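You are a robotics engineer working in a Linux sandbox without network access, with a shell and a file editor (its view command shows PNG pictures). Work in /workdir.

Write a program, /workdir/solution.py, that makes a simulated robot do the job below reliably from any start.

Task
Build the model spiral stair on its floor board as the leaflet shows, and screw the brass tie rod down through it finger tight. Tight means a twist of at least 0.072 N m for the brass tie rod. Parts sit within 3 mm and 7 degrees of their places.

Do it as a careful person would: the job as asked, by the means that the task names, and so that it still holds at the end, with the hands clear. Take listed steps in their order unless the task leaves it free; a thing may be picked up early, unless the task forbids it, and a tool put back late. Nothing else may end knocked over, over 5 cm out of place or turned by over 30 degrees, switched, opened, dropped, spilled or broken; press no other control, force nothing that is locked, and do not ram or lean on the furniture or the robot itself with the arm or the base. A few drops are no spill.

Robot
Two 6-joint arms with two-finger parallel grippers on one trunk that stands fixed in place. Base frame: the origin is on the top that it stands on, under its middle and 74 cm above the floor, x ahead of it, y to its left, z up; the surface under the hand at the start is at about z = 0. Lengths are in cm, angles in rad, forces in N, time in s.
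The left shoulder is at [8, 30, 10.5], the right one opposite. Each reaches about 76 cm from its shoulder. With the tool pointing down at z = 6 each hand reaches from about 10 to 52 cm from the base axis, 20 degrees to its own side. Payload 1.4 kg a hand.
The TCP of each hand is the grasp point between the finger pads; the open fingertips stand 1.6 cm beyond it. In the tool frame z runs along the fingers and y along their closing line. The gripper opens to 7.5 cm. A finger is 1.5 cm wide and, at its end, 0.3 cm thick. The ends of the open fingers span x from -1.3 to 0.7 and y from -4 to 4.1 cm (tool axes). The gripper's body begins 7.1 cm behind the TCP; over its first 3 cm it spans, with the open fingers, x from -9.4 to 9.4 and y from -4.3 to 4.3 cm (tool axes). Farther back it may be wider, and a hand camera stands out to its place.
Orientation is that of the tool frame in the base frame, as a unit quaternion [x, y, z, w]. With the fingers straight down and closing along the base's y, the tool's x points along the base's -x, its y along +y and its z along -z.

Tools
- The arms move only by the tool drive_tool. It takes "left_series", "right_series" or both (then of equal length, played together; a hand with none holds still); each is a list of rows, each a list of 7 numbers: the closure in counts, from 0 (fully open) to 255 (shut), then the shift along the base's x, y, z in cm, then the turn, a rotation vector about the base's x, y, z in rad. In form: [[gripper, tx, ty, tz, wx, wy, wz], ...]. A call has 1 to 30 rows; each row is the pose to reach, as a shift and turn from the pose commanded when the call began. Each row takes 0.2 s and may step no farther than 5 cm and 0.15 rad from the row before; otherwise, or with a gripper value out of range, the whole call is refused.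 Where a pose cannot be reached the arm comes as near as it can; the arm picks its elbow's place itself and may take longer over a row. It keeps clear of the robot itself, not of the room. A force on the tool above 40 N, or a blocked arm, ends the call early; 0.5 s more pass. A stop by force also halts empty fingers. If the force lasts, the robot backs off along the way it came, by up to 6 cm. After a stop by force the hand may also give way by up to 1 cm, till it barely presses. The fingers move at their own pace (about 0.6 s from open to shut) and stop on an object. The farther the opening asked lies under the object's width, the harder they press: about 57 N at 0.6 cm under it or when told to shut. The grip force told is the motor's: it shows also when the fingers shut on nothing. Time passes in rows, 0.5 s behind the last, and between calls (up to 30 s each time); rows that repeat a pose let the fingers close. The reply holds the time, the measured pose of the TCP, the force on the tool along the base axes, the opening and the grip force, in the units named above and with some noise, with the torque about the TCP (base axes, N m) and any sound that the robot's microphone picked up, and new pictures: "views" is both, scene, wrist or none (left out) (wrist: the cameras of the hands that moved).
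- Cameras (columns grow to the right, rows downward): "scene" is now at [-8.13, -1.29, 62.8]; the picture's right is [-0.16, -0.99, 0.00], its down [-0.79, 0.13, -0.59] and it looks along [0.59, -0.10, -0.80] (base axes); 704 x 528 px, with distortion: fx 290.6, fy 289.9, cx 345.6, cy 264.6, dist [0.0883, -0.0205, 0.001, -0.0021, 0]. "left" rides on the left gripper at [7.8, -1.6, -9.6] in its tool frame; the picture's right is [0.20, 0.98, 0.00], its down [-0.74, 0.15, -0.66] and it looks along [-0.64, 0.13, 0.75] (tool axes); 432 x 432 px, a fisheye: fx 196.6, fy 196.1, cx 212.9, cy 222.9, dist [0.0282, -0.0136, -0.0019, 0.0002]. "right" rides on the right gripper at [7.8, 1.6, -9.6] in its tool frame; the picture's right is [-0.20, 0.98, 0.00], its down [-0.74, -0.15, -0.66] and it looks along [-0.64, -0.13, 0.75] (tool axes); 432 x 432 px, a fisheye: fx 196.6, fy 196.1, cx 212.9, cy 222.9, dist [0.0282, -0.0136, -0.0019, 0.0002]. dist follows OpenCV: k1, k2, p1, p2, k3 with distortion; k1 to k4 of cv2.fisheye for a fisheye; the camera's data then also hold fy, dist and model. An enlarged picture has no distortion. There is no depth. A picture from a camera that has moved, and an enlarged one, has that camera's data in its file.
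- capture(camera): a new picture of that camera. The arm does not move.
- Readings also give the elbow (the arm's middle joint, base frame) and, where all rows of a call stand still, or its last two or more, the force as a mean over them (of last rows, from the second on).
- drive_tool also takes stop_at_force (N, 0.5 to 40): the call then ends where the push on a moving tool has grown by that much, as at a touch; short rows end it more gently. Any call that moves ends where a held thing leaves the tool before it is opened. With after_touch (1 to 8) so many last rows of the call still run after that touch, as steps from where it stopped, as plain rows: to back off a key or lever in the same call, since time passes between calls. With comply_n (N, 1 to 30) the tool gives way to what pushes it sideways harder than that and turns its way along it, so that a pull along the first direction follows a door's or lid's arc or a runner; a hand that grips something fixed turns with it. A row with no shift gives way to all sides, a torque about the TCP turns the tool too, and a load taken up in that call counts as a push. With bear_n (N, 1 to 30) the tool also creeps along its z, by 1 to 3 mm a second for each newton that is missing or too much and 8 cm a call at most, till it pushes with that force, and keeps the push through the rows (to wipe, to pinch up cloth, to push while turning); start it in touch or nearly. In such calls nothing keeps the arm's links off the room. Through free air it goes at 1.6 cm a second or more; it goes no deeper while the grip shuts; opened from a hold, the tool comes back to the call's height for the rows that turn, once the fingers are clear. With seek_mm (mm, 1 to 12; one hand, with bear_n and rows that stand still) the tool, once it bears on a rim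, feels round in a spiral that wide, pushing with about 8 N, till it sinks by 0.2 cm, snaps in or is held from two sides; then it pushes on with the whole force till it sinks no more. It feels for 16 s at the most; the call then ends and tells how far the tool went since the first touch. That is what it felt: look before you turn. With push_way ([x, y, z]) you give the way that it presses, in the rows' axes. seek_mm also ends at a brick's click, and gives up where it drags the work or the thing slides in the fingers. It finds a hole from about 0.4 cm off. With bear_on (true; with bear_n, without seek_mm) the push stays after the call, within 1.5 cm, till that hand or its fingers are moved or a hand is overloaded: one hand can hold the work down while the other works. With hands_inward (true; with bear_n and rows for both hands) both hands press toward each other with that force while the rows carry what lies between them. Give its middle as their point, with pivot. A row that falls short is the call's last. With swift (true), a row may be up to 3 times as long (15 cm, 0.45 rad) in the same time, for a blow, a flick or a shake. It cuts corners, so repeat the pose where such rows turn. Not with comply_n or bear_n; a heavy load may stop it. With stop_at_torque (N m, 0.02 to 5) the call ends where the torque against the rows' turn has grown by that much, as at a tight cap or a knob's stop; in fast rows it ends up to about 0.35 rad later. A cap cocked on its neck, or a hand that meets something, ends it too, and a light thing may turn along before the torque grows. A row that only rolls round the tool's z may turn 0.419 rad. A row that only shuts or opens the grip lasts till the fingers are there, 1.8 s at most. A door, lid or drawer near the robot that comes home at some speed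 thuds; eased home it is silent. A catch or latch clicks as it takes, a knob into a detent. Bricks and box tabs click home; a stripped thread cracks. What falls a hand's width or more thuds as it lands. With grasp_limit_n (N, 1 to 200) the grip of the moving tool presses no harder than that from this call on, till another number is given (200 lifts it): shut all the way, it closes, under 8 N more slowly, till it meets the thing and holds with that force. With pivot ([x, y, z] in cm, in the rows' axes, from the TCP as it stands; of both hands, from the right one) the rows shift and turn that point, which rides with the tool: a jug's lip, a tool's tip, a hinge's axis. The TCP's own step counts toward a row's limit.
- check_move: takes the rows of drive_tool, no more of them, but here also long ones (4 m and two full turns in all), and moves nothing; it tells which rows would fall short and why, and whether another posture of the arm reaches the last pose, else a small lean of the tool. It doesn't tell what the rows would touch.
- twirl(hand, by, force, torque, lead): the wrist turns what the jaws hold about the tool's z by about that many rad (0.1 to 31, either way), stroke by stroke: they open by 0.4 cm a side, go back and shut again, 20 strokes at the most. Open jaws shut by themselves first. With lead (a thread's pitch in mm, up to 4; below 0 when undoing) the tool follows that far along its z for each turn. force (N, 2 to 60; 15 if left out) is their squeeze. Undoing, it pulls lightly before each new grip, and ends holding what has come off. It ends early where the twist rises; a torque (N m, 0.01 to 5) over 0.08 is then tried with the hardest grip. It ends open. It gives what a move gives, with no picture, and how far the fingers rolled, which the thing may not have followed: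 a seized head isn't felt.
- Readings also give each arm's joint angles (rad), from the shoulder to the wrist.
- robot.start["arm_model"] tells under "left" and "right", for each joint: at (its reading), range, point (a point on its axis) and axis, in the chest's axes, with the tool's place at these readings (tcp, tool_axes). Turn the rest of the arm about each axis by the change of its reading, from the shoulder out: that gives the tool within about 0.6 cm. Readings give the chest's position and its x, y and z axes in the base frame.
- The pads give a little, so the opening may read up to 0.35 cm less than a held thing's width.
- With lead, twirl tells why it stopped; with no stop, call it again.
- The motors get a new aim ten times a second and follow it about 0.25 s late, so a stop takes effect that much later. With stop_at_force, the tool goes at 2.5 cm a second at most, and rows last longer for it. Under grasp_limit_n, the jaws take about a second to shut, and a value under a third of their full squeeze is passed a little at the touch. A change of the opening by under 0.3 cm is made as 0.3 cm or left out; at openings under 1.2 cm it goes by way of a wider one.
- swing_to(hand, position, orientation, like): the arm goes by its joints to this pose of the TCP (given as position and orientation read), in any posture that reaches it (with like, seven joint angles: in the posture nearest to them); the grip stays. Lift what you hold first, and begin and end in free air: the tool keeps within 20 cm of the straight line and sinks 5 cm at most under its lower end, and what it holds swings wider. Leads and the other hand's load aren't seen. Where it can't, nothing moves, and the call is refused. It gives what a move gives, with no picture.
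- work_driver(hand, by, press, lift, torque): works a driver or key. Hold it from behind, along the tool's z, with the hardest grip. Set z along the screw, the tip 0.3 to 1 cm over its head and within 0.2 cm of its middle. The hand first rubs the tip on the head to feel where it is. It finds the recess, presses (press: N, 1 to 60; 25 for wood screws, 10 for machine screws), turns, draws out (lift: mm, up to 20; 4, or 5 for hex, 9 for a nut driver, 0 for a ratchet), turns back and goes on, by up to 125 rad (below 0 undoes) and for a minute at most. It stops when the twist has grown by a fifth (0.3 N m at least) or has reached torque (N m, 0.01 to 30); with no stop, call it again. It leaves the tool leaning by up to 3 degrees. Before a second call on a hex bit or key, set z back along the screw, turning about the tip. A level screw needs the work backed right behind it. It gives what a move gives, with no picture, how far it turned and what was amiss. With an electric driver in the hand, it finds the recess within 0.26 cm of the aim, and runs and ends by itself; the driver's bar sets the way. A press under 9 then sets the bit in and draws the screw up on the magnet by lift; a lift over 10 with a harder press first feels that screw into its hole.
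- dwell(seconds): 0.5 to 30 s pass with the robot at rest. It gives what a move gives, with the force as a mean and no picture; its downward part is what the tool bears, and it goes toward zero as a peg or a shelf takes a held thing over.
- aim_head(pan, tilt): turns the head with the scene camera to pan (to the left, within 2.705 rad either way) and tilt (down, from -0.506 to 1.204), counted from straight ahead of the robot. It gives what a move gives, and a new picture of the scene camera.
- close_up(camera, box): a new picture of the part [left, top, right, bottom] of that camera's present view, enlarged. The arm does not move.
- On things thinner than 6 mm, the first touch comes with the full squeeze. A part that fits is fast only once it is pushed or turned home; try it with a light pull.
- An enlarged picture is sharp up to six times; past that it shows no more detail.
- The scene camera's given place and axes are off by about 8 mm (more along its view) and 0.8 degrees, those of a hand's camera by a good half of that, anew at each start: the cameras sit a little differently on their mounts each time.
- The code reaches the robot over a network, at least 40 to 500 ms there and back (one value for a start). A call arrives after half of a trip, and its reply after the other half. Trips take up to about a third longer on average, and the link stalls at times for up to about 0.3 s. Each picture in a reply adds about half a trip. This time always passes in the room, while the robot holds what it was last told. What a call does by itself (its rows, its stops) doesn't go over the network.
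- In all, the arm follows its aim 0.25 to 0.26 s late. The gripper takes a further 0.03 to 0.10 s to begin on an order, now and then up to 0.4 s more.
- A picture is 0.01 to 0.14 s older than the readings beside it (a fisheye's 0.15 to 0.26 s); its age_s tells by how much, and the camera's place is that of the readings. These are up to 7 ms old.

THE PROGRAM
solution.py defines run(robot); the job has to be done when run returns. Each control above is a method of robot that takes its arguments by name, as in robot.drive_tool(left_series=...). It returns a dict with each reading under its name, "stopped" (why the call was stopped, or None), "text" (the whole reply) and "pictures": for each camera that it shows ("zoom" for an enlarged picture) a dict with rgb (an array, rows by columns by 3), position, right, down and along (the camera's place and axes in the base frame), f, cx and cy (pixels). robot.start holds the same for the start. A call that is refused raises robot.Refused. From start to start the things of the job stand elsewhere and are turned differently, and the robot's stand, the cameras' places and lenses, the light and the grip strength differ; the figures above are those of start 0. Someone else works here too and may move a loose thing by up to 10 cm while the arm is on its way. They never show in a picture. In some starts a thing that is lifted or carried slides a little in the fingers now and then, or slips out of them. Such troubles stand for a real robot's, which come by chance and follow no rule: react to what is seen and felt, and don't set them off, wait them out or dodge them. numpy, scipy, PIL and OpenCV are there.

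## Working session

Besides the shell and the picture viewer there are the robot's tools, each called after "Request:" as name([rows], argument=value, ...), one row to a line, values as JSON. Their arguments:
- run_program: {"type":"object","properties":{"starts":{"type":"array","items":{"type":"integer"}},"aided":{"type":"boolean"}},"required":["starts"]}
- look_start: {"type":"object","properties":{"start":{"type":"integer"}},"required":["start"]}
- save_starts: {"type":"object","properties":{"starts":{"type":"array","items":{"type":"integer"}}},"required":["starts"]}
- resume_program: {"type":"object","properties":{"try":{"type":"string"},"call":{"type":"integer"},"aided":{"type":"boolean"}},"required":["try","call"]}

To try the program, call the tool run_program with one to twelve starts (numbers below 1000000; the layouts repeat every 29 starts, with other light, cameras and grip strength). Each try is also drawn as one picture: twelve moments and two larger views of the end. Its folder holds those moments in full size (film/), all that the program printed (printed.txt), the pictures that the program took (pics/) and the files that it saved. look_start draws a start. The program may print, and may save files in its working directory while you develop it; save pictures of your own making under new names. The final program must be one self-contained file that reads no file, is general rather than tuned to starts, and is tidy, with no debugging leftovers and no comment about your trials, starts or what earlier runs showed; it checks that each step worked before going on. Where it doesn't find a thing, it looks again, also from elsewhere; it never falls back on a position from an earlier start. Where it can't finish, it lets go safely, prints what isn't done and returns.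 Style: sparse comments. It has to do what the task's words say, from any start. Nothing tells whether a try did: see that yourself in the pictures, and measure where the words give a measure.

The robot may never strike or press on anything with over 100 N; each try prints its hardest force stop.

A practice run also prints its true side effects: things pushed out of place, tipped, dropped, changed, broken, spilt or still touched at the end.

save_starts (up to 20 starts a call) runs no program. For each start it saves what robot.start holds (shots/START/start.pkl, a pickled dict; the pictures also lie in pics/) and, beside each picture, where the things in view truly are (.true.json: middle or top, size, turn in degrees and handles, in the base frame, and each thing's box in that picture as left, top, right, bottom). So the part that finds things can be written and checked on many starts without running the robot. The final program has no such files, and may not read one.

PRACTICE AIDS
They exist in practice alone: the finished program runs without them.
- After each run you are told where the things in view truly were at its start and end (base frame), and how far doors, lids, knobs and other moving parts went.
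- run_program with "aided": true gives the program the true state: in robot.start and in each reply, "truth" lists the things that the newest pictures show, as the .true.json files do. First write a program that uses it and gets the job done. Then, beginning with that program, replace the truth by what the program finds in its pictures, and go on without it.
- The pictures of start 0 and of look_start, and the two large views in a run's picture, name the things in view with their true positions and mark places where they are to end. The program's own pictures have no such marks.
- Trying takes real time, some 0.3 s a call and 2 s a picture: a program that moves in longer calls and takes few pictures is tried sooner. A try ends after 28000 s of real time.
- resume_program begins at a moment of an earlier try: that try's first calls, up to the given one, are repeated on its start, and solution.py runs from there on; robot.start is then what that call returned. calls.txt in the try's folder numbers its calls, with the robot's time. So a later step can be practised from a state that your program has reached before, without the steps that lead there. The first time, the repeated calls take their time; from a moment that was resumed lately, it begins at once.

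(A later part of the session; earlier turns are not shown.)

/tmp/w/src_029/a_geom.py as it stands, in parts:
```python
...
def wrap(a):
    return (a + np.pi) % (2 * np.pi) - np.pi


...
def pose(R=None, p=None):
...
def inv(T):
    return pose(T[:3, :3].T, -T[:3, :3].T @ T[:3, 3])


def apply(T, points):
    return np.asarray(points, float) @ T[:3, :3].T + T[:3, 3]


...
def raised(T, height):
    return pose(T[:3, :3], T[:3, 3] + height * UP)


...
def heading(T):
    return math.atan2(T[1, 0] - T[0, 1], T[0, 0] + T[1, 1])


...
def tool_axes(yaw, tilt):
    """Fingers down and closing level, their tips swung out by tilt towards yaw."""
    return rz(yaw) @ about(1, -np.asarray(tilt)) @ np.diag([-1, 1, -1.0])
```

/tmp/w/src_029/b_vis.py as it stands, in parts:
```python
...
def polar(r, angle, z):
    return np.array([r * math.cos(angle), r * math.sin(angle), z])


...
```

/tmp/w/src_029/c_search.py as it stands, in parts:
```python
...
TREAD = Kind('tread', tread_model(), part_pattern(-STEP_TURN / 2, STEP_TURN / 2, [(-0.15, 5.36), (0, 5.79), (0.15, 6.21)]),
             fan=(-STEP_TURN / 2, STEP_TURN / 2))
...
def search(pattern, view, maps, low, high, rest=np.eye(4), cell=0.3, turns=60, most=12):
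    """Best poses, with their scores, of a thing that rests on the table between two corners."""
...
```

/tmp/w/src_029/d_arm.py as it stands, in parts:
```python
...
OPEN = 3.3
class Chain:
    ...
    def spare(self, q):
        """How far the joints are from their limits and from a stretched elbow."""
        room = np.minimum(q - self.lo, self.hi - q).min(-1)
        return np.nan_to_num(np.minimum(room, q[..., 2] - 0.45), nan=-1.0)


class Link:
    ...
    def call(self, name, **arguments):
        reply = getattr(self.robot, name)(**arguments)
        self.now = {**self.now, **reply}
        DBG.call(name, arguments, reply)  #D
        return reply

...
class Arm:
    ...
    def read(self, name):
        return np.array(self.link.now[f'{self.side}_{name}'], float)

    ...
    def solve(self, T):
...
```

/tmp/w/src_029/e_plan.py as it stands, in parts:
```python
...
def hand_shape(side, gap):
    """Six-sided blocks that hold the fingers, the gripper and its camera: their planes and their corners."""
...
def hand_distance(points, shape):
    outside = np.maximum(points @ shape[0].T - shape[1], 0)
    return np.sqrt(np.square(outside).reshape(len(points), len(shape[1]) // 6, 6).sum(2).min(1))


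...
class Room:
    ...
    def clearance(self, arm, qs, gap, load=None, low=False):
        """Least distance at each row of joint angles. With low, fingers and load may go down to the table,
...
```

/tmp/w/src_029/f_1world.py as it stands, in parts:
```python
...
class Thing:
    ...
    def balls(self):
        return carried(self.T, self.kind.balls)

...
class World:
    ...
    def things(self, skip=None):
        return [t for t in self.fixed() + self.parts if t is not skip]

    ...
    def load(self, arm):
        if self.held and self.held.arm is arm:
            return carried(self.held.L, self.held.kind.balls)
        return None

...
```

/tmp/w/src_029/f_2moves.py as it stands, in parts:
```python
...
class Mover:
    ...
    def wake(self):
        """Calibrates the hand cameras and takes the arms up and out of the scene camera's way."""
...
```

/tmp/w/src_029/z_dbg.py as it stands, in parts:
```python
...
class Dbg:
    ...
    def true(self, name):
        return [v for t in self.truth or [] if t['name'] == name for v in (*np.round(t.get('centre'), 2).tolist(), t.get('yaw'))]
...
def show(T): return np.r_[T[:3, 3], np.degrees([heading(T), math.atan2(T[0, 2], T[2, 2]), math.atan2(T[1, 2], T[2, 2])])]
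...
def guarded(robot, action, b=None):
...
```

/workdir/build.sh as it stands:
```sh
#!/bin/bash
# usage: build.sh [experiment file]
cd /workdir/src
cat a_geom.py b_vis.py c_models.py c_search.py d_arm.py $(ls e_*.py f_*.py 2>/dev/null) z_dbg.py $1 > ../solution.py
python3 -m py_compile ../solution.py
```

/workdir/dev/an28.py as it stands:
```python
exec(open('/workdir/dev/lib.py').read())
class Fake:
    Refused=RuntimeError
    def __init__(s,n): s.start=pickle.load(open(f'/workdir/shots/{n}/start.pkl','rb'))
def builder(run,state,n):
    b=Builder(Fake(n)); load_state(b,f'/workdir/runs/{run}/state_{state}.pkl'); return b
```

```bash
cd /workdir; ls runs/029_start37/state_*; cat dev/an29.py | head -40; cat dev/lib.py | head -30; ls shots | head -40
```

```text
runs/029_start37/state_0048.pkl
runs/029_start37/state_0086.pkl
runs/029_start37/state_0123.pkl
runs/029_start37/state_0169.pkl
runs/029_start37/state_0170.pkl
runs/029_start37/state_0171.pkl
runs/029_start37/state_0205.pkl
runs/029_start37/state_0238.pkl
runs/029_start37/state_0290.pkl
runs/029_start37/state_0294.pkl
runs/029_start37/state_0295.pkl
runs/029_start37/state_0296.pkl
runs/029_start37/state_0336.pkl
runs/029_start37/state_0372.pkl
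runs/029_start37/state_0377.pkl
runs/029_start37/state_0379.pkl
runs/029_start37/state_0381.pkl
runs/029_start37/state_0383.pkl
runs/029_start37/state_0390.pkl
runs/029_start37/state_0395.pkl
runs/029_start37/state_0402.pkl
runs/029_start37/state_0406.pkl
runs/029_start37/state_0419.pkl
runs/029_start37/state_0420.pkl
runs/029_start37/state_0432.pkl
runs/029_start37/state_0444.pkl
runs/029_start37/state_0456.pkl
exec(open('/workdir/dev/an28.py').read())
b=builder('023_start8','0368',8); w=b.world
p=[p for p in w.parts if p.kind is TREAD][0]
G=GRASPS[TREAD].poses
c=b.lifting(TREAD,p.T,w.things(p))
for a,g in zip(*np.nonzero(np.isfinite(c))):
    T=p.T@G[g]; print(a,' yaw %4.0f tilt %.2f'%(np.degrees(math.atan2(-T[1,0],-T[0,0])),math.asin(-T[2,0])),round(c[a,g],1),round(GRASPS[TREAD].cost[g],1),end=';')
t=time.time()
World.scene=lambda s,p=None: pic('023_start8',sorted(f[:-4] for f in os.listdir('/workdir/runs/023_start8/pics') if f.endswith('scene.png'))[-1])
Mover.park=lambda s,a:None
print(b.choose()[0].side,time.time()-t)
import glob,os
for f in ['a_geom.py','b_vis.py','c_models.py','c_search.py','d_arm.py']+sorted(os.path.basename(x) for x in glob.glob('/workdir/src/[ef]_*.py'))+['z_dbg.py']: exec(compile(open('/workdir/src/'+f).read(),f,'exec'))
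def unpack(d):
    v=View.__new__(View); v.__dict__.update(d); v.rgb=cv2.imdecode(d['rgb'],1).astype(np.float32); return v
def load(run):
    log,data=pickle.load(open(glob.glob(f'/workdir/runs/{run}*/data.pkl')[0],'rb'))
    return log,[(t,n,[unpack(v) for v in vs],i) for t,n,vs,i in data]
def show(T): return np.r_[T[:3, 3], np.degrees([heading(T), math.atan2(T[0, 2], T[2, 2]), math.atan2(T[1, 2], T[2, 2])])]
U=np.array([10,10,10,57.3,57.3,57.3])
os.makedirs('/tmp/w',exist_ok=True); os.chdir('/tmp/w')
import json
from PIL import Image
def rawpic(path):
    p=json.load(open(path+'.json')); p=p.get('camera',p) if isinstance(p.get('camera'),dict) else p
    p['rgb']=np.array(Image.open(path+'.png').convert('RGB')); return p
def pic(run,name,cam='scene'):
    d=glob.glob(f'/workdir/runs/{run}')[0]+'/pics/'
    return View(rawpic(d+name),table_colour(rawpic(d+'000_'+cam)['rgb']))
def truth(s): return json.load(open(f'/workdir/shots/{s}/pics/000_scene.true.json'))['things']
import sys; DBG.out=sys.stdout
0
1
10
11
2
3
4
5
6
7
8
9
```

View /workdir/runs/029_start37/pics/497_scene.png

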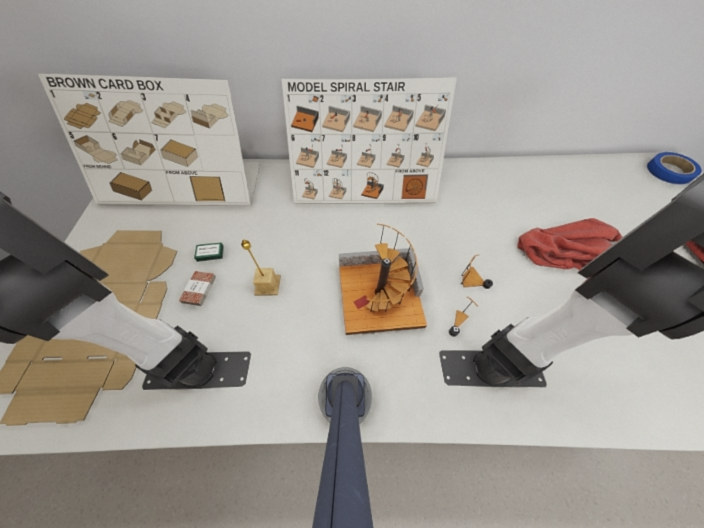

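```bash
cd /workdir; cat > dev/an31.py <<'E'
exec(open('/workdir/dev/an28.py').read())
b=builder('029_start37','0372',8); w=b.world
p=[p for p in w.parts if p.kind is TREAD][0]
print(show(p.T))
kind=TREAD
yaws=np.radians(np.arange(0,360,12))
railing = kind.balls[kind.balls[:, 2] > 0.8]
railing = railing[np.hypot(railing[:, 0], railing[:, 1]) > 4, :3]
for arm in b.arms:
    arm.barred=[]
    room=w.room(arm,w.things(p))
    print(arm.side, 'world yaw:'); print('      ',' '.join('%4.0f'%np.degrees(wrap(y+heading(p.T))) for y in yaws))
    for tilt in np.arange(-0.56,0.99,0.14):
        out=[]
        for yaw in yaws:
            R=tool_axes(yaw,tilt)
            T=pose(R,np.r_[-0.4*np.cos(yaw),-0.4*np.sin(yaw),0.5]-R@[0.4,0,1.6])
            rm=min(hand_distance(apply(inv(raised(T, h)), railing), hand_shape(arm.side, OPEN)).min() for h in (0,1.5,3))
            qs=arm.solve(np.array([raised(p.T,h)@T for h in (0,3,8)]))
            sp=arm.chain.spare(qs).min()
            if sp<0.03:
                q=np.nan_to_num(qs); j=np.minimum(q-arm.chain.lo,arm.chain.hi-q).min(0).argmin()
                out.append('  j%d'%j if np.isfinite(qs).all() else '   x')
            elif rm<0.7: out.append('rail')
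            else:
                c=room.clearance(arm,qs,OPEN,low=True).min()
                own=(c-0.35)/0.13 if c<0.402 else c
                out.append('%4.1f'%own if sp>0.07 else '%3.0fs'%own)
        print('%5.2f '%tilt,' '.join(out))
E
python3 dev/an31.py
```

```text
[ 13.9  -23.86   0.   -34.13   0.     0.  ]
left world yaw:
        -34  -22  -10    2   14   26   38   50   62   74   86   98  110  122  134  146  158  170 -178 -166 -154 -142 -130 -118 -106  -94  -82  -70  -58  -46
-0.56     x    x    x    x    x    x -24.9   j5   j5   j5   j5   j5   j5   j5   j5   j5 -6.6    x    x    x    x    x    x    x    x    x    x    x    x    x
-0.42     x    x    x    x    x    x   j3   j5   j5   j5   j5   j5   j5   j5   j5   j5   j3    x    x    x    x    x    x    x    x    x    x    x    x    x
-0.28     x    x    x    x    x    x    x   j5   j5   j5   j5   j5   j5   j5   j5   j5    x    x    x    x    x    x    x    x    x    x    x    x    x    x
-0.14     x    x    x    x    x    x    x    x    x   j5   j5   j5   j5   j5    x    x    x    x    x    x    x    x    x    x    x    x    x    x    x    x
 0.00     x    x    x    x    x    x    x    x    x    x    x    x    x    x    x    x    x    x    x    x    x    x    x    x    x    x    x    x    x    x
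 0.14     x    x    x    x    x    x    x    x    x    x    x    x    x    x    x    x    x    x    x    x    x    x    x    x    x    x    x    x    x    x
 0.28     x    x    x    x    x    x    x    x    x    x    x    x    x    x    x    x    x    x    x    x    x    x    x    x    x    x    x    x    x    x
 0.42     x    x    x    x    x    x    x    x    x    x    x    x    x    x    x    x    x    x    x    x    x    x    x    x    x    x    x    x    x    x
 0.56     x    x    x    x    x    x    x    x    x    x    x    x    x    x    x    x    x    x    x    x    x    x    x -5.1 -5.1 -1.5 -1.7 -1.3 -0.7 -0.4
 0.70  -6.8    x    x    x    x    x    x    x    x    x    x    x    x    x    x    x    x    x    x    x    x    x -6.8 -6.8 -6.8 -6.8 -6.8 -6.8 -6.8 -6.8
 0.84  -21.7 -21.7    x    x    x    x    x    x    x    x    x    x    x    x    x    x    x    x    x    x    x -21.7 -21.7 -21.7 -21.7 -21.7 -21.7 -21.7 -21.7 -21.7
 0.98  -36.5 -36.5    x    x    x    x    x    x    x    x    x    x    x    x    x    x    x    x    x    x    x -36.5 -36.5 -36.5 -36.5 -36.5 -36.5 -36.5 -36.5 -36.5
right world yaw:
        -34  -22  -10    2   14   26   38   50   62   74   86   98  110  122  134  146  158  170 -178 -166 -154 -142 -130 -118 -106  -94  -82  -70  -58  -46
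-0.56  rail rail rail rail rail rail -28s -32s -29s -27s -14s  -7s -6.6 -6.6 -6.6  -7s  -7s   j3   j3   j3   j0   j3   j3   j3   j3   j3 rail rail rail rail
-0.42  rail rail rail rail rail rail -15.2 -25.4 -22.7 -14.0 -5.1 -1.2 -2.2 -0.9 -2.3  -2s  -3s   j3   j3   j3   j3   j3   j3   j3   j3   j3 rail rail rail rail
-0.28  rail rail rail rail rail rail -5.4 -5.4 -5.4 -5.1 -5.1 -0.0  0.2 -0.6 -1.4  -2s  -2s   j3   j3   j3   j3   j5   j3   j3   j3   j3 rail rail rail rail
-0.14  rail rail rail rail rail rail -3.4 -4.1 -3.9 -2.6 -1.8  0.1 -0.5 -0.7 -0.9  -1s  -2s   j3   j3   j3   j5   j5   j5   j3   j3   j3 rail rail rail rail
 0.00  rail rail rail rail rail rail -5.2 -5.2 -4.5 -2.7 -1.2 -0.8 -1.1 -1.0 -1.1  -2s   j3   j3   j3   j5   j5   j5   j5   j5   j5   j3   j3 rail rail rail
 0.14  -1.2 -1.5 -1.2 rail rail rail -5.2 -5.2 -4.5 -2.7 -1.4 -1.7 -1.4 -1.2  -1s   j3   j3   j5   j5   j5   j5   j5   j5   j5   j5   j5   j3   j3 rail rail
 0.28  -1.4 -2.1 -2.4 -1.7 -1.6 -3.6 -5.2 -5.2 -4.5 -2.6 -2.6 -2.3 -1.6  -1s   j3   j3   j5   j5   j5   j5   j5   j5   j5   j5   j5   j5   j5   j3   j3  -1s
 0.42    j3 -2.3 -3.3 -3.0 -2.5 -3.6 -5.2 -5.2 -4.0 -3.2 -3.5 rail   j3   j3   j3   j5   j5   j5   j5   j5   j5   j5   j5   j5   j5   j5   j5   j5   j3   j3
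 0.56    j3   j3   j3 -3.6 -3.4 -3.6 -5.2 -5.2 -4.0  -4s   j3   j3   j3   j3   j5   j5   j5   j5   j5   j5   j5   j5   j5   j5   j5   j5   j5   j5   j5   j3
 0.70    j5   j3   j3   j3   j3  -7s   j1   j3   j3   j3   j3   j3   j3   j5   j5   j5   j5   j5   j5   j5   j5   j5   j5   j5   j5   j5   j5   j5   j5   j5
 0.84    j5   j5   j5   j3   j3   j3   j5   j3   j3   j3   j3   j5   j5   j5   j5   j5   j5   j5   j5   j5   j5   j5   j5   j5   j5   j5   j5   j5   j5   j5
 0.98    j5   j5   j5   j5   j5   j5   j5   j5   j5   j5   j5   j5   j5   j5   j5   j5   j5   j5   j5   j5   j5   j5   j5   j5   j5   j5   j5   j5   j5   j5
```

```bash
cd /workdir; python3 - <<'E'
import json,glob,numpy as np
for s in range(12):
    th=json.load(open(f'shots/{s}/pics/000_scene.true.json'))['things']
    o=[]
    for t in th:
        if 'tread' in t['name'] or 'landing' in t['name'] or 'rod' in t['name']:
            c=np.array(t['centre']); d=min(np.hypot(c[0]-6,c[1]-30),np.hypot(c[0]-6,c[1]+30))
            if d<19 or c[0]<15: o.append((t['name'][6:12],c[:2].round().tolist(),round(t.get('yaw',0)),round(d,1)))
    print(s,o)
print(th[0])
E
cat src/x_exp14.py
```

```text
0 [('tread', [16.0, -25.0], -155, np.float64(11.0)), ('tread', [17.0, 18.0], -55, np.float64(16.2))]
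1 [('tread', [16.0, 17.0], -27, np.float64(16.1)), ('tread', [20.0, 28.0], -159, np.float64(14.7))]
2 [('tread', [13.0, 12.0], -64, np.float64(19.1)), ('tread', [10.0, -13.0], 67, np.float64(17.4))]
3 [('tread', [8.0, -4.0], 90, np.float64(25.8)), ('tread', [16.0, 15.0], -158, np.float64(17.9)), ('tread', [11.0, -16.0], 161, np.float64(15.3))]
4 [('tread', [5.0, 12.0], -174, np.float64(18.4)), ('tread', [15.0, 14.0], -13, np.float64(18.3))]
5 [('tread', [23.0, -32.0], -150, np.float64(17.3)), ('tread', [24.0, -24.0], -161, np.float64(18.3)), ('tread', [8.0, 13.0], -165, np.float64(17.0))]
6 [('tread', [18.0, 42.0], 31, np.float64(17.4)), ('tread', [14.0, -4.0], -56, np.float64(27.1)), ('tread', [13.0, 14.0], -74, np.float64(17.2)), ('tread', [17.0, 24.0], 117, np.float64(12.3))]
7 [('tread', [14.0, -22.0], -159, np.float64(11.7)), ('tread', [22.0, -38.0], -60, np.float64(18.1)), ('tread', [4.0, 13.0], 103, np.float64(17.4)), ('tread', [8.0, -12.0], 173, np.float64(17.8)), ('tread', [14.0, -2.0], 86, np.float64(28.6)), ('tie ro', [20.0, 19.0], 90, np.float64(18.1))]
8 [('tread', [16.0, 22.0], 101, np.float64(12.9)), ('tread', [16.0, -26.0], -34, np.float64(10.6))]
9 [('tread', [20.0, -29.0], 88, np.float64(14.1)), ('tread', [16.0, -16.0], -61, np.float64(16.8)), ('tread', [15.0, 16.0], 65, np.float64(16.5))]
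10 [('tread', [22.0, 29.0], -49, np.float64(15.6))]
11 [('tread', [17.0, -26.0], -36, np.float64(11.8))]
{'name': 'stair floor board', 'centre': [32.5, -8.0, 3.2], 'size': [18.0, 18.0, 6.3], 'yaw': -90.0, 'tilt': 0, 'foot_top_z': [0.0, 6.3], 'box': [278, 261, 363, 346]}
def run(robot):
    import fcntl
    with open('/tmp/w/variant','r+') as f:
        fcntl.flock(f,fcntl.LOCK_EX); v=int(f.read()); f.seek(0); f.write(str(v+1)); f.flush()
    print('variant',v)
    def look(tag):
        r=robot.close_up(camera='scene',box=[310,170,460,283])
        cv2.imwrite(f'e_{tag}.png',r['pictures']['zoom']['rgb'][:,:,::-1])
        print(tag,[(t['name'][-7:],np.round(t['centre'],2).tolist(),t.get('yaw')) for t in r.get('truth',[]) if t['name'] in('brass tie rod','stair landing')])
    def go(g,dz=0,n=2,**k):
        r=robot.drive_tool(right_series=[[g,0,0,dz*(i+1)/n,0,0,0] for i in range(n)],**k)
        print('   gap',r['right_finger_gap'],r['right_gripper_force'],r['right_position'],r['right_contact_force'],r.get('stopped'))
    look('0')
    if v==0:
        go(187,grasp_limit_n=30); look('1'); robot.dwell(seconds=2); look('2'); go(143); look('3')
    if v==1:
        for i in range(5):
            go(255,-0.4); look(f'd{i}')
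        go(187,grasp_limit_n=30); look('1'); go(143); look('3')
    if v==2:
        for f in (8,4,2,1):
            go(255,grasp_limit_n=f); look(f'f{f}')
        go(187); look('1'); go(143); look('3')
    if v==3:
        go(143,grasp_limit_n=30); look('1'); robot.dwell(seconds=2); look('2')
```

```bash
cd /workdir; python3 - <<'E'
import json
th=json.load(open(f'shots/8/pics/000_scene.true.json'))['things']
for t in th:
    if 'tread' in t['name'] : print(t); break
E
cat > src/x_exp15.py <<'E'
def run(robot):
    def action(b):
        b.wake()
        arm = b.arms[1]
        rng = np.random.default_rng(int(time.time() * 1000) % 100000 + os.getpid())
        out = []
        w = b.world
        w.back = 60
        room = w.room(arm, [])
        room.balls = np.array([[100, 0, 0, 1.0]])
        t0 = time.time()
        while time.time() - t0 < 330:
            d, bearing = rng.uniform(7.5, 12), rng.uniform(-0.9, 0.9)
            yaw, tilt = rng.uniform(-np.pi, np.pi), rng.uniform(-0.56, 0.5)
            R = tool_axes(yaw, tilt)
            c = arm.chain.base + polar(d, bearing, 0) + np.r_[-0.4 * np.cos(yaw), -0.4 * np.sin(yaw), 0.4 + max(0, -(0.288 * np.cos(tilt) + 1.294 * np.sin(tilt)))]
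            T = pose(R, c - R @ [0.4, 0, 1.6])
            qs = arm.solve(np.array([raised(T, h) for h in (14, 8, 3, 0)]))
            if arm.chain.spare(qs[1:]).min() < 0.02 or not np.isfinite(qs).all():
                continue
            qs[0] = np.clip(qs[0], arm.chain.lo + 0.02, arm.chain.hi - 0.02)
            own = room.clearance(arm, qs[1:], OPEN, low=True)
            if own.min() < 0.35 - 0.13 * 3.5:
                continue
            rows = np.vstack([np.linspace(arm.aim, qs[0], 8)[1:], qs[1:]])
            text = b.link.call('check_move', **arm.rows(rows))['text']
            out.append((d, bearing, yaw, tilt, qs, own, text.split('\n')[0]))
        pickle.dump(out, open('oracle.pkl', 'wb'))
        print(len(out))
    guarded(robot, action)
E
./build.sh x_exp15.py
```

```text
{'name': 'stair tread', 'centre': [15.9, 21.7, 3.3], 'size': [7.2, 3.2, 6.7], 'yaw': 101.0, 'tilt': 0, 'foot_top_z': [0.0, 6.7], 'box': [204, 285, 246, 305]}
```

Request:
run_program(starts=[37,8])

```text
start 37: the program ran to its end; ended at 228 s after 2086 calls; force stops 0; side effects: none; picture: runs/030_start37/film.png
truly, at the start (base frame, cm): stair floor board middle [30.8, -8.4, 3.2], turned -87.0 degrees; stair tread middle [15.9, 21.7, 3.3], turned 101.0 degrees; stair tread middle [15.6, -25.5, 3.3], turned -34.0 degrees; stair tread middle [47.3, 1.6, 3.3], turned 147.0 degrees; stair tread middle [37.6, 9.4, 3.3], turned 79.0 degrees; stair tread middle [46.4, -9.9, 3.3], turned -118.0 degrees; stair tread middle [35.8, -25.6, 3.3], turned -90.0 degrees; stair tread middle [41.8, 19.8, 3.3], turned 139.0 degrees; stair tread middle [43.7, -23.7, 3.3], turned -64.0 degrees; stair tread middle [21.3, 8.3, 3.3], turned -38.0 degrees; stair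 landing middle [26.3, -31.4, 3.4], turned 36.0 degrees; brass tie rod middle [25.4, 19.1, 9.6], turned 90.0 degrees; fire log pack middle [35.0, 35.0, 0.9], turned -82.0 degrees; brick panel pack middle [24.5, 35.0, 0.8], turned -10.0 degrees; brown card box right lid wing middle [32.5, 45.9, 0.2], turned to 0.0 degrees (shut 90.0, open 0.0); brown card box right back ear middle [23.8, 44.8, 0.2], turned to 0.0 degrees (shut 90.0, open 0.0)
truly, at the end (base frame, cm): stair floor board middle [30.8, -8.4, 3.2], turned -87.0 degrees; stair tread middle [15.9, 21.7, 3.3], turned 101.0 degrees; stair tread middle [15.6, -25.5, 3.3], turned -34.0 degrees; stair tread middle [47.3, 1.6, 3.3], turned 147.0 degrees; stair tread middle [37.6, 9.4, 3.3], turned 79.0 degrees; stair tread middle [46.4, -9.9, 3.3], turned -118.0 degrees; stair tread middle [35.8, -25.6, 3.3], turned -90.0 degrees; stair tread middle [41.8, 19.8, 3.3], turned 139.0 degrees; stair tread middle [43.7, -23.7, 3.3], turned -64.0 degrees; stair tread middle [21.3, 8.3, 3.3], turned -38.0 degrees; stair landing middle [26.3, -31.4, 3.4], turned 36.0 degrees; brass tie rod middle [25.4, 19.1, 9.6], turned 90.0 degrees; brown card box back wall middle [23.8, 55.0, 0.2], turned to -0.0 degrees (shut 90.0, open 0.0); brown card box middle [14.8, 55.0, 0.2], turned -90.0 degrees; brown card box right back ear middle [23.8, 44.8, 0.2], turned to 0.0 degrees (shut 90.0, open 0.0); brown card box lid middle [32.3, 55.0, 0.2], turned to -0.0 degrees (shut 90.0, open 0.0)
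truly, parts that move: brown card box right lid wing turns from 90 (shut) to 0 (open) degrees: 0 at the start, 0 to 0 on the way, 0 at the end; brown card box right back ear turns from 90 (shut) to 0 (open) degrees: 0 at the start, 0 to 0 on the way, 0 at the end; brown card box back wall turns from 90 (shut) to 0 (open) degrees: -0 at the start, -0 to -0 on the way, -0 at the end; brown card box lid turns from 90 (shut) to 0 (open) degrees: -0 at the start, -0 to -0 on the way, -0 at the end
2073
real 345 cpu 8 stack 0 tight False []

start 8: the program ran to its end; ended at 295 s after 1624 calls; force stops 0; side effects: none; picture: runs/030_start8/film.png
truly, at the start (base frame, cm): stair floor board middle [30.8, -8.4, 3.2], turned -87.0 degrees; stair tread middle [15.9, 21.7, 3.3], turned 101.0 degrees; stair tread middle [15.6, -25.5, 3.3], turned -34.0 degrees; stair tread middle [47.3, 1.6, 3.3], turned 147.0 degrees; stair tread middle [37.6, 9.4, 3.3], turned 79.0 degrees; stair tread middle [46.4, -9.9, 3.3], turned -118.0 degrees; stair tread middle [35.8, -25.6, 3.3], turned -90.0 degrees; stair tread middle [41.8, 19.8, 3.3], turned 139.0 degrees; stair tread middle [43.7, -23.7, 3.3], turned -64.0 degrees; stair tread middle [21.3, 8.3, 3.3], turned -38.0 degrees; stair landing middle [26.3, -31.4, 3.4], turned 36.0 degrees; brass tie rod middle [25.4, 19.1, 9.6], turned 90.0 degrees; fire log pack middle [35.0, 35.0, 0.9], turned -82.0 degrees; brick panel pack middle [24.5, 35.0, 0.8], turned -10.0 degrees; brown card box right lid wing middle [32.5, 45.9, 0.2], turned to 0.0 degrees (shut 90.0, open 0.0); brown card box right back ear middle [23.8, 44.8, 0.2], turned to 0.0 degrees (shut 90.0, open 0.0)
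truly, at the end (base frame, cm): stair floor board middle [30.8, -8.4, 3.2], turned -87.0 degrees; stair tread middle [15.9, 21.7, 3.3], turned 101.0 degrees; stair tread middle [15.6, -25.5, 3.3], turned -34.0 degrees; stair tread middle [47.3, 1.6, 3.3], turned 147.0 degrees; stair tread middle [37.6, 9.4, 3.3], turned 79.0 degrees; stair tread middle [46.4, -9.9, 3.3], turned -118.0 degrees; stair tread middle [35.8, -25.6, 3.3], turned -90.0 degrees; stair tread middle [41.8, 19.8, 3.3], turned 139.0 degrees; stair tread middle [43.7, -23.7, 3.3], turned -64.0 degrees; stair tread middle [21.3, 8.3, 3.3], turned -38.0 degrees; stair landing middle [26.3, -31.4, 3.4], turned 36.0 degrees; brass tie rod middle [25.4, 19.1, 9.6], turned 90.0 degrees; brown card box back wall middle [23.8, 55.0, 0.2], turned to -0.0 degrees (shut 90.0, open 0.0); brown card box middle [14.8, 55.0, 0.2], turned -90.0 degrees; brown card box right back ear middle [23.8, 44.8, 0.2], turned to 0.0 degrees (shut 90.0, open 0.0); brown card box lid middle [32.3, 55.0, 0.2], turned to -0.0 degrees (shut 90.0, open 0.0)
truly, parts that move: brown card box right lid wing turns from 90 (shut) to 0 (open) degrees: 0 at the start, 0 to 0 on the way, 0 at the end; brown card box right back ear turns from 90 (shut) to 0 (open) degrees: 0 at the start, 0 to 0 on the way, 0 at the end; brown card box back wall turns from 90 (shut) to 0 (open) degrees: -0 at the start, -0 to -0 on the way, -0 at the end; brown card box lid turns from 90 (shut) to 0 (open) degrees: -0 at the start, -0 to -0 on the way, -0 at the end
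1611
real 347 cpu 7 stack 0 tight False []
```

```bash
cd /workdir; cat > dev/an32.py <<'E'
exec(open('/workdir/dev/an28.py').read())
import collections,re
D=sum([pickle.load(open(f'/workdir/runs/030_start{s}/oracle.pkl','rb')) for s in (37,8)],[])
print(collections.Counter(re.sub(r'[-\d.]+(, [\d]+)*','#',d[6])[:150] for d in D).most_common(8))
def lastok(t):
    m=re.search(r'fall short: row ([\d, ]+)',t)
    return not m or not any(int(r)>=8 for r in m.group(1).split(','))
A=np.array([[d[0],d[1],np.degrees(wrap(d[2]-d[1])),d[3],(min(d[5].min(),0.402)-0.35)/0.13,lastok(d[6]),'fall short' not in d[6]] for d in D])
print(A[:,5].mean(),A[:,6].mean())
for lo in np.arange(-3.5,0.5,0.5):
    m=(A[:,4]>=lo)&(A[:,4]<lo+0.5); print('own',lo,m.sum(),A[m,5].mean().round(2))
for d0,d1 in ((7.5,8.5),(8.5,9.5),(9.5,10.5),(10.5,12)):
    print('dist',d0,d1); print('      ',' '.join('%6d'%y for y in range(-120,121,20)))
    for t in np.arange(-0.56,0.5,0.14):
        row=[]
        for y in range(-120,121,20):
            m=(A[:,0]>=d0)&(A[:,0]<d1)&(np.abs(A[:,2]-y)<10)&(A[:,3]>=t)&(A[:,3]<t+0.14)
            row.append('%3d/%-2d'%(A[m,5].sum(),m.sum()) if m.any() else '      ')
        print('%5.2f '%(t+0.07),' '.join(row))
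E
python3 dev/an32.py
```

```text
[("right hand would fall short: row # (row #: the arm would meet the robot's body; short by # cm and # rad; no clear posture reaches the last pose from h", 2508), ('every row is in reach', 823), ('right hand would fall short: row # (row #: joint # at its end (# is at the shoulder); short by # cm and # rad; no clear posture reaches the last pose ', 175), ("right hand would fall short: row # (row #: the arm would meet the robot's body; short by # cm and # rad; another posture of the arm reaches the last p", 173), ('right hand would fall short: row # (row #: joint # at its end (# is at the shoulder); short by # cm and # rad; another posture of the arm reaches the ', 5)]
0.22339847991313788 0.22339847991313788
own -3.5 237 0.03
own -3.0 313 0.02
own -2.5 368 0.04
own -2.0 461 0.02
own -1.5 436 0.02
own -1.0 422 0.09
own -0.5 378 0.14
own 0.0 1069 0.64
dist 7.5 8.5
         -120   -100    -80    -60    -40    -20      0     20     40     60     80    100    120
-0.49           0/4    0/11   4/15   3/10   4/9    0/6    0/9    0/11   0/10   0/15   0/4        
-0.35           0/13   0/13   2/11   2/19   1/14   0/11   0/5    0/9    0/10   0/9    0/8        
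-0.21           0/11   0/11   0/11   1/11   0/14   0/4           0/9    0/6    0/11   0/13       
-0.07           0/5    0/13   0/9    0/12   0/11                 0/5    0/13   0/9    0/7        
 0.07           0/4    0/9    0/10   0/11   0/11                 0/6    0/9    0/15   0/1        
 0.21                  0/6    0/12   0/5    0/10                 0/7    0/8    0/7               
 0.35                         0/3    0/4    0/8                  0/5    0/3                      
 0.49                                                                                            
dist 8.5 9.5
         -120   -100    -80    -60    -40    -20      0     20     40     60     80    100    120
-0.49           0/11   3/14   7/10   6/9   12/12   0/10   0/16   0/15   0/8    0/11   0/14   0/2 
-0.35    0/2    0/12   0/12   8/10   8/9    7/9    0/15   0/10   0/8    0/10   0/11   0/10   0/2 
-0.21    0/6    0/15   0/16   4/17  12/12   3/21   0/6    0/2    0/17   0/5    0/7    0/16   0/4 
-0.07    0/3    0/18   0/12   0/12   3/7    0/8                  0/16   0/10   0/15   0/6    0/10
 0.07    0/1    0/7    0/8    0/11   1/7    0/13                 0/3    0/12   0/12   0/12       
 0.21           0/4    0/13   0/11   0/11   0/12                 0/7    0/12   0/8    0/1        
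 0.35                  0/3    0/9    0/11   0/8           0/4    0/5    0/9    0/5               
 0.49                                       0/5                  0/2    0/2                      
dist 9.5 10.5
         -120   -100    -80    -60    -40    -20      0     20     40     60     80    100    120
-0.49    0/4    0/14   7/12   9/10  11/12  12/12   3/7    2/11   2/14   3/7    7/13   1/14   0/14
-0.35    0/6    0/11   7/9    8/8   14/15   7/9    0/10   0/7    0/11   3/8    4/11   0/8    0/7 
-0.21    0/11   0/9    2/13  12/15   8/9    5/10   0/13   0/9    0/13   5/8    1/12   0/11   0/13
-0.07    0/8    0/15   0/8    6/19  10/10   2/16   0/1    0/1    0/14   2/10   0/17   0/7    0/6 
 0.07    0/5    0/9    0/15   0/9    7/15   0/13                 0/9    0/13   0/8    0/13   0/6 
 0.21           0/8    0/11   0/14   0/14   0/11                 0/10   0/15   0/8    0/9        
 0.35                  0/10   0/13   0/24   0/7                  0/7    0/16   0/8               
 0.49                         0/2    0/6    0/7           0/1    0/9    0/6                      
dist 10.5 12
         -120   -100    -80    -60    -40    -20      0     20     40     60     80    100    120
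-0.49    0/19  10/17  17/21  20/21  22/22  15/15   9/9    6/8   16/21  18/18  11/14   9/23   1/18
-0.35    0/23   8/22  16/19  10/10  22/22  18/18   4/18   1/11   0/23  14/19  15/16   6/13   0/17
-0.21    0/14   8/18  20/24  13/15  15/15   9/12   0/20   0/10   0/17  15/22  13/16   7/16   0/18
-0.07    0/17   8/21   7/15  10/10  16/16   4/12   0/10   0/11   0/18  11/14  13/20   5/21   0/14
 0.07    1/19  10/17  11/24  11/14  21/23   3/15   0/4           0/16   8/10   9/18   1/9    0/25
 0.21    1/3    4/15   4/14   4/16   7/22   0/19   0/4    0/1    0/20   3/11   8/17   4/20   0/4 
 0.35           4/10   5/16   0/16   1/18   0/10          0/4    0/15   0/28   7/20   1/4        
 0.49                  0/6    0/12   0/13   0/17          0/2    0/7    0/6    2/7               
```

```bash
cd /workdir; cat src/c_search.py; grep -n "gap <\|gap >\|< arm.gap" src/f_*.py | cut -c1-150
```

```text
# ---------------------------------------------------------------- finding things on the table

def evidence(view, hiding=()):
    """Maps from -1 to 1 of what each pixel looks like; 0 where something known is in the way."""
    r, g, b = np.moveaxis(cv2.GaussianBlur(view.rgb, (0, 0), 0.6), 2, 0)
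    total = r + g + b
    orange = 2 * np.minimum(1.3 * (r - g), g - b) / (total + 40)
    wood = np.clip((orange - 0.13) / 0.08, -1, 1)
    dark = np.minimum(np.clip((250 - total) / 70, -1, 1), -wood)
    red = np.clip(((r - g - 2 * np.abs(g - b)) / (total + 40) - 0.08) / 0.06, -1, 1)
    yellow = np.minimum(np.clip(((g - b - 1.25 * (r - g)) / (total + 40) - 0.005) / 0.02, -1, 1),
                        np.clip(((r - b) / (total + 40) - 0.09) / 0.04, -1, 1))
    uv = np.stack(np.meshgrid(np.arange(view.w), np.arange(view.h)), -1)
    shown = view.inside(uv, 1).astype(np.float32)
    if hiding:
        coarse = uv[1::3, 1::3]
        free = np.isinf(cast(hiding, view.eye, view.rays(coarse.reshape(-1, 2)))[0]).reshape(coarse.shape[:2])
        shown *= cv2.resize(free.astype(np.float32), (view.w, view.h)) > 0.9
    maps = {'wood': wood, 'dark': dark, 'red': red, 'yellow': yellow, 'rail': cv2.dilate(wood, np.ones((5, 5)))}
    return {name: values * shown for name, values in maps.items()}


def part_pattern(a0, a1, rail):
    """Groups of a part's points, each with its map and weight."""
    fan = np.linspace(a0 + 0.13, a1 - 0.13, 2 if a1 < 0.5 else 5)
    beside = [polar(r, a + side * 0.6 / r, 0.2) for r in (2.5, 3.7, 5) for a, side in ((a0, -1), (a1, 1))]
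    return [('wood', 0.3, [polar(r, a, 0.3) for r in (2.6, 3.8, 5.0) for a in fan]),
            ('dark', 0.3, list(ring(0.7, 0.9, 6))),
            ('wood', -0.2, beside + [polar(6.4, a, 0.2) for a in fan]),
            ('dark', -0.15, list(ring(1.9, 0.6, 8))),
            ('rail', 0.05, [polar(6, a, z) for a, z in rail])]


def board_pattern():
    across = np.linspace(-8, 8, 6)
    return [('wood', 0.3, [[x, y, FLOOR_Z] for x in (-8.2, -4, 4, 7) for y in (-7, -3.5, 0, 8.2)]),
            ('dark', 0.15, list(ring(0.6, 2.7, 6))),
            ('red', 0.15, [polar(r, math.radians(115), FLOOR_Z) for r in (4.2, 5.1, 6)]),
            ('wood', -0.2, [[-10.2, t, 0.5] for t in across] + [[t, 10.2, 0.5] for t in across]),
            ('wood', -0.2, [[8.5, t, 5] for t in across] + [[t, -8.5, 5] for t in np.linspace(-1, 7, 6)])]


def rack_pattern():
    return [('yellow', 0.2, list(ring(0.3, 16.3, 5))),
            ('rail', 0.15, [[0, 0, z] for z in np.arange(7, 15.5, 1.2)]),
            ('yellow', 0.3, list(ring(1.4, STAND_Z - 0.3, 4, np.pi / 4)) + list(ring(2.3, 0.5, 4, np.pi / 4))),
            ('yellow', -0.35, list(ring(1.7, 16.3, 8)) + list(ring(1.3, 12, 6)) + list(ring(4.2, 0, 8)))]


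def on_leaflet(spots):
    return [[0.447 * up, left, 0.894 * up] for left, up in spots]


def leaflet_pattern():
    """The three strongly coloured drawings on the stair's leaflet, and the paper round them."""
    return [('wood', 0.35, on_leaflet([(-14.3 + u, 4.6 + v) for u in (-2.6, 0, 2.6) for v in (-2.6, 2.6)])),
            ('wood', 0.2, on_leaflet([(16.3 + u, 20.7 + v) for u, v in ((-1.5, -0.5), (0, -0.7), (2, 0), (1, 2))])),
            ('wood', 0.1, on_leaflet([(-2.5, 2.3), (-0.5, 2.4), (-3.5, 3.5)])),
            ('wood', -0.35, on_leaflet([(-19, 4.6), (-9.6, 4.6), (-14.3, 0), (-14.3, 9.2), (16.3, 25.5), (16.3, 17.8),
                                        (20.7, 21), (3, 3), (-6.5, 3)]))]


def seen_pattern(solids, eye):
    """The pattern of the board with all that stands on it, as it shows from this place in its frame."""
    rng = np.random.default_rng(0)
    aims = np.vstack([rng.uniform([-12, -12, 0], [12, 12, 0], (500, 3)), rng.uniform([-6, -6, 2], [6, 6, TOP], (300, 3))])
    rays = unit(aims - eye)
    depth, material, _ = cast([(solids, np.eye(4))], eye, rays)
    points = np.where(np.isinf(depth)[:, None], aims, eye + rays * np.minimum(depth, 1e3)[:, None])
    groups = [('wood', 0.4, np.isin(material, (FLOOR, WOOD))), ('dark', 0.1, material == BLACK), ('red', 0.05, material == RED),
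              ('wood', -0.15, material == WALL), ('wood', -0.3, np.isinf(depth) & (aims[:, 2] == 0))]
    return [(name, weight, points[chosen][:int(200 * abs(weight))]) for name, weight, chosen in groups if chosen.any()]


class Kind:
    def __init__(self, name, solids, pattern, cell=0.9, fan=(0, 0)):
        self.name, self.solids, self.pattern, self.fan = name, solids, pattern, fan
        self.balls = dots(solids, cell)


TREAD = Kind('tread', tread_model(), part_pattern(-STEP_TURN / 2, STEP_TURN / 2, [(-0.15, 5.36), (0, 5.79), (0.15, 6.21)]),
             fan=(-STEP_TURN / 2, STEP_TURN / 2))
LANDING = Kind('landing', landing_model(), part_pattern(-STEP_TURN / 2, 2 * STEP_TURN, [(0, 5.79), (0.45, 6.55), (0.9, 6.55)]),
               fan=(-STEP_TURN / 2, 2 * STEP_TURN))
BOARD = Kind('floor board', board_model(), board_pattern(), 1.0)
ROD = Kind('tie rod', rod_model(), None)
STAND = Kind('rod stand', stand_model(), None)
RACK = Kind('rod in its stand', STAND.solids + placed(ROD.solids, pose(None, ROD_FOOT * UP)), rack_pattern(), 1.6)
LEAFLET = Kind('leaflet', [Solid(np.add(block([0, 0.3], [-21, 21], [0])[:, None], on_leaflet([(0, 0), (0, 29.7)])).reshape(-1, 3), TABLE)],
               leaflet_pattern(), 2.0)


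def search(pattern, view, maps, low, high, rest=np.eye(4), cell=0.3, turns=60, most=12):
    """Best poses, with their scores, of a thing that rests on the table between two corners."""
    groups = [(name, weight / len(points), apply(rest, points)) for name, weight, points in pattern]
    pad = int(max(np.linalg.norm(points[:, :2], axis=1).max() for _, _, points in groups) / cell) + 2
    nx, ny = (np.subtract(high, low) / cell).astype(int) + 1
    x, y = np.meshgrid(low[0] + np.arange(-pad, nx + pad) * cell, low[1] + np.arange(-pad, ny + pad) * cell, indexing='ij')
    layers = {}
    best, best_turn = np.full((nx, ny), -9, np.float32), np.zeros((nx, ny))
    for turn in np.arange(turns) * 2 * np.pi / turns:
        score = np.zeros((nx, ny), np.float32)
        for name, weight, points in groups:
            for i, j, k in np.round(points @ rz(turn).T / cell).astype(int):
                if (name, weight, k) not in layers:
                    uv = view.project(np.stack([x, y, np.full(x.shape, k * cell)], -1))
                    layers[name, weight, k] = np.float32(weight) * view.sample(uv, maps[name])
                score += layers[name, weight, k][pad + i:pad + i + nx, pad + j:pad + j + ny]
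        best_turn[score > best] = turn
        best = np.maximum(best, score)
    found = []
    for _ in range(most):
        i, j = np.unravel_index(best.argmax(), best.shape)
        top = np.where(np.hypot(x - x[pad + i, 0], y - y[0, pad + j])[pad:-pad, pad:-pad] < 2, best, -9)
        ii, jj = np.nonzero((top > best[i, j] - 0.02) & (np.abs(wrap(best_turn - best_turn[i, j])) < 0.3))
        turn = np.angle(np.exp(1j * best_turn[ii, jj]).sum())
        found.append((float(best[i, j]), pose(rz(turn), [low[0] + ii.mean() * cell, low[1] + jj.mean() * cell, 0]) @ rest))
        best[top > -9] = -9
    return found
src/f_3stack.py:124:        if not 1.5 < arm.gap < 2.4:
src/f_3stack.py:158:        if share < 0.55 or arm.gap < 1.2:
src/f_3stack.py:272:            if not 1.5 < arm.gap < 2.4:
src/f_4rod.py:86:        if not 1.1 < arm.gap < 1.9:
src/f_4rod.py:100:        if share < 0.55 or arm.gap < 1.1:
src/f_4rod.py:126:        if min(held, share) < 0.5 or arm.gap < 1.1:
src/f_4rod.py:217:            if stalls > 3 or arm.gap < 1.1:
src/f_5screw.py:104:            if look or gap < 0.2 or self.rng.random() < 0.3:
src/f_5screw.py:107:            arm.grip(0, 20 if gap > 0.2 else 40)
src/f_5screw.py:108:            press = min(0.1 + 0.01 * turned, 0.3) if gap > start - 0.12 and gap > 0.3 else 0
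src/f_5screw.py:109:            stopped = 1.25 < arm.gap < 1.65 and crank.stroke(last, press)
src/f_5screw.py:114:            if stops >= 2 and gap < 0.17:
src/f_6job.py:35:            if world.held.arm.gap < 1.1:
```

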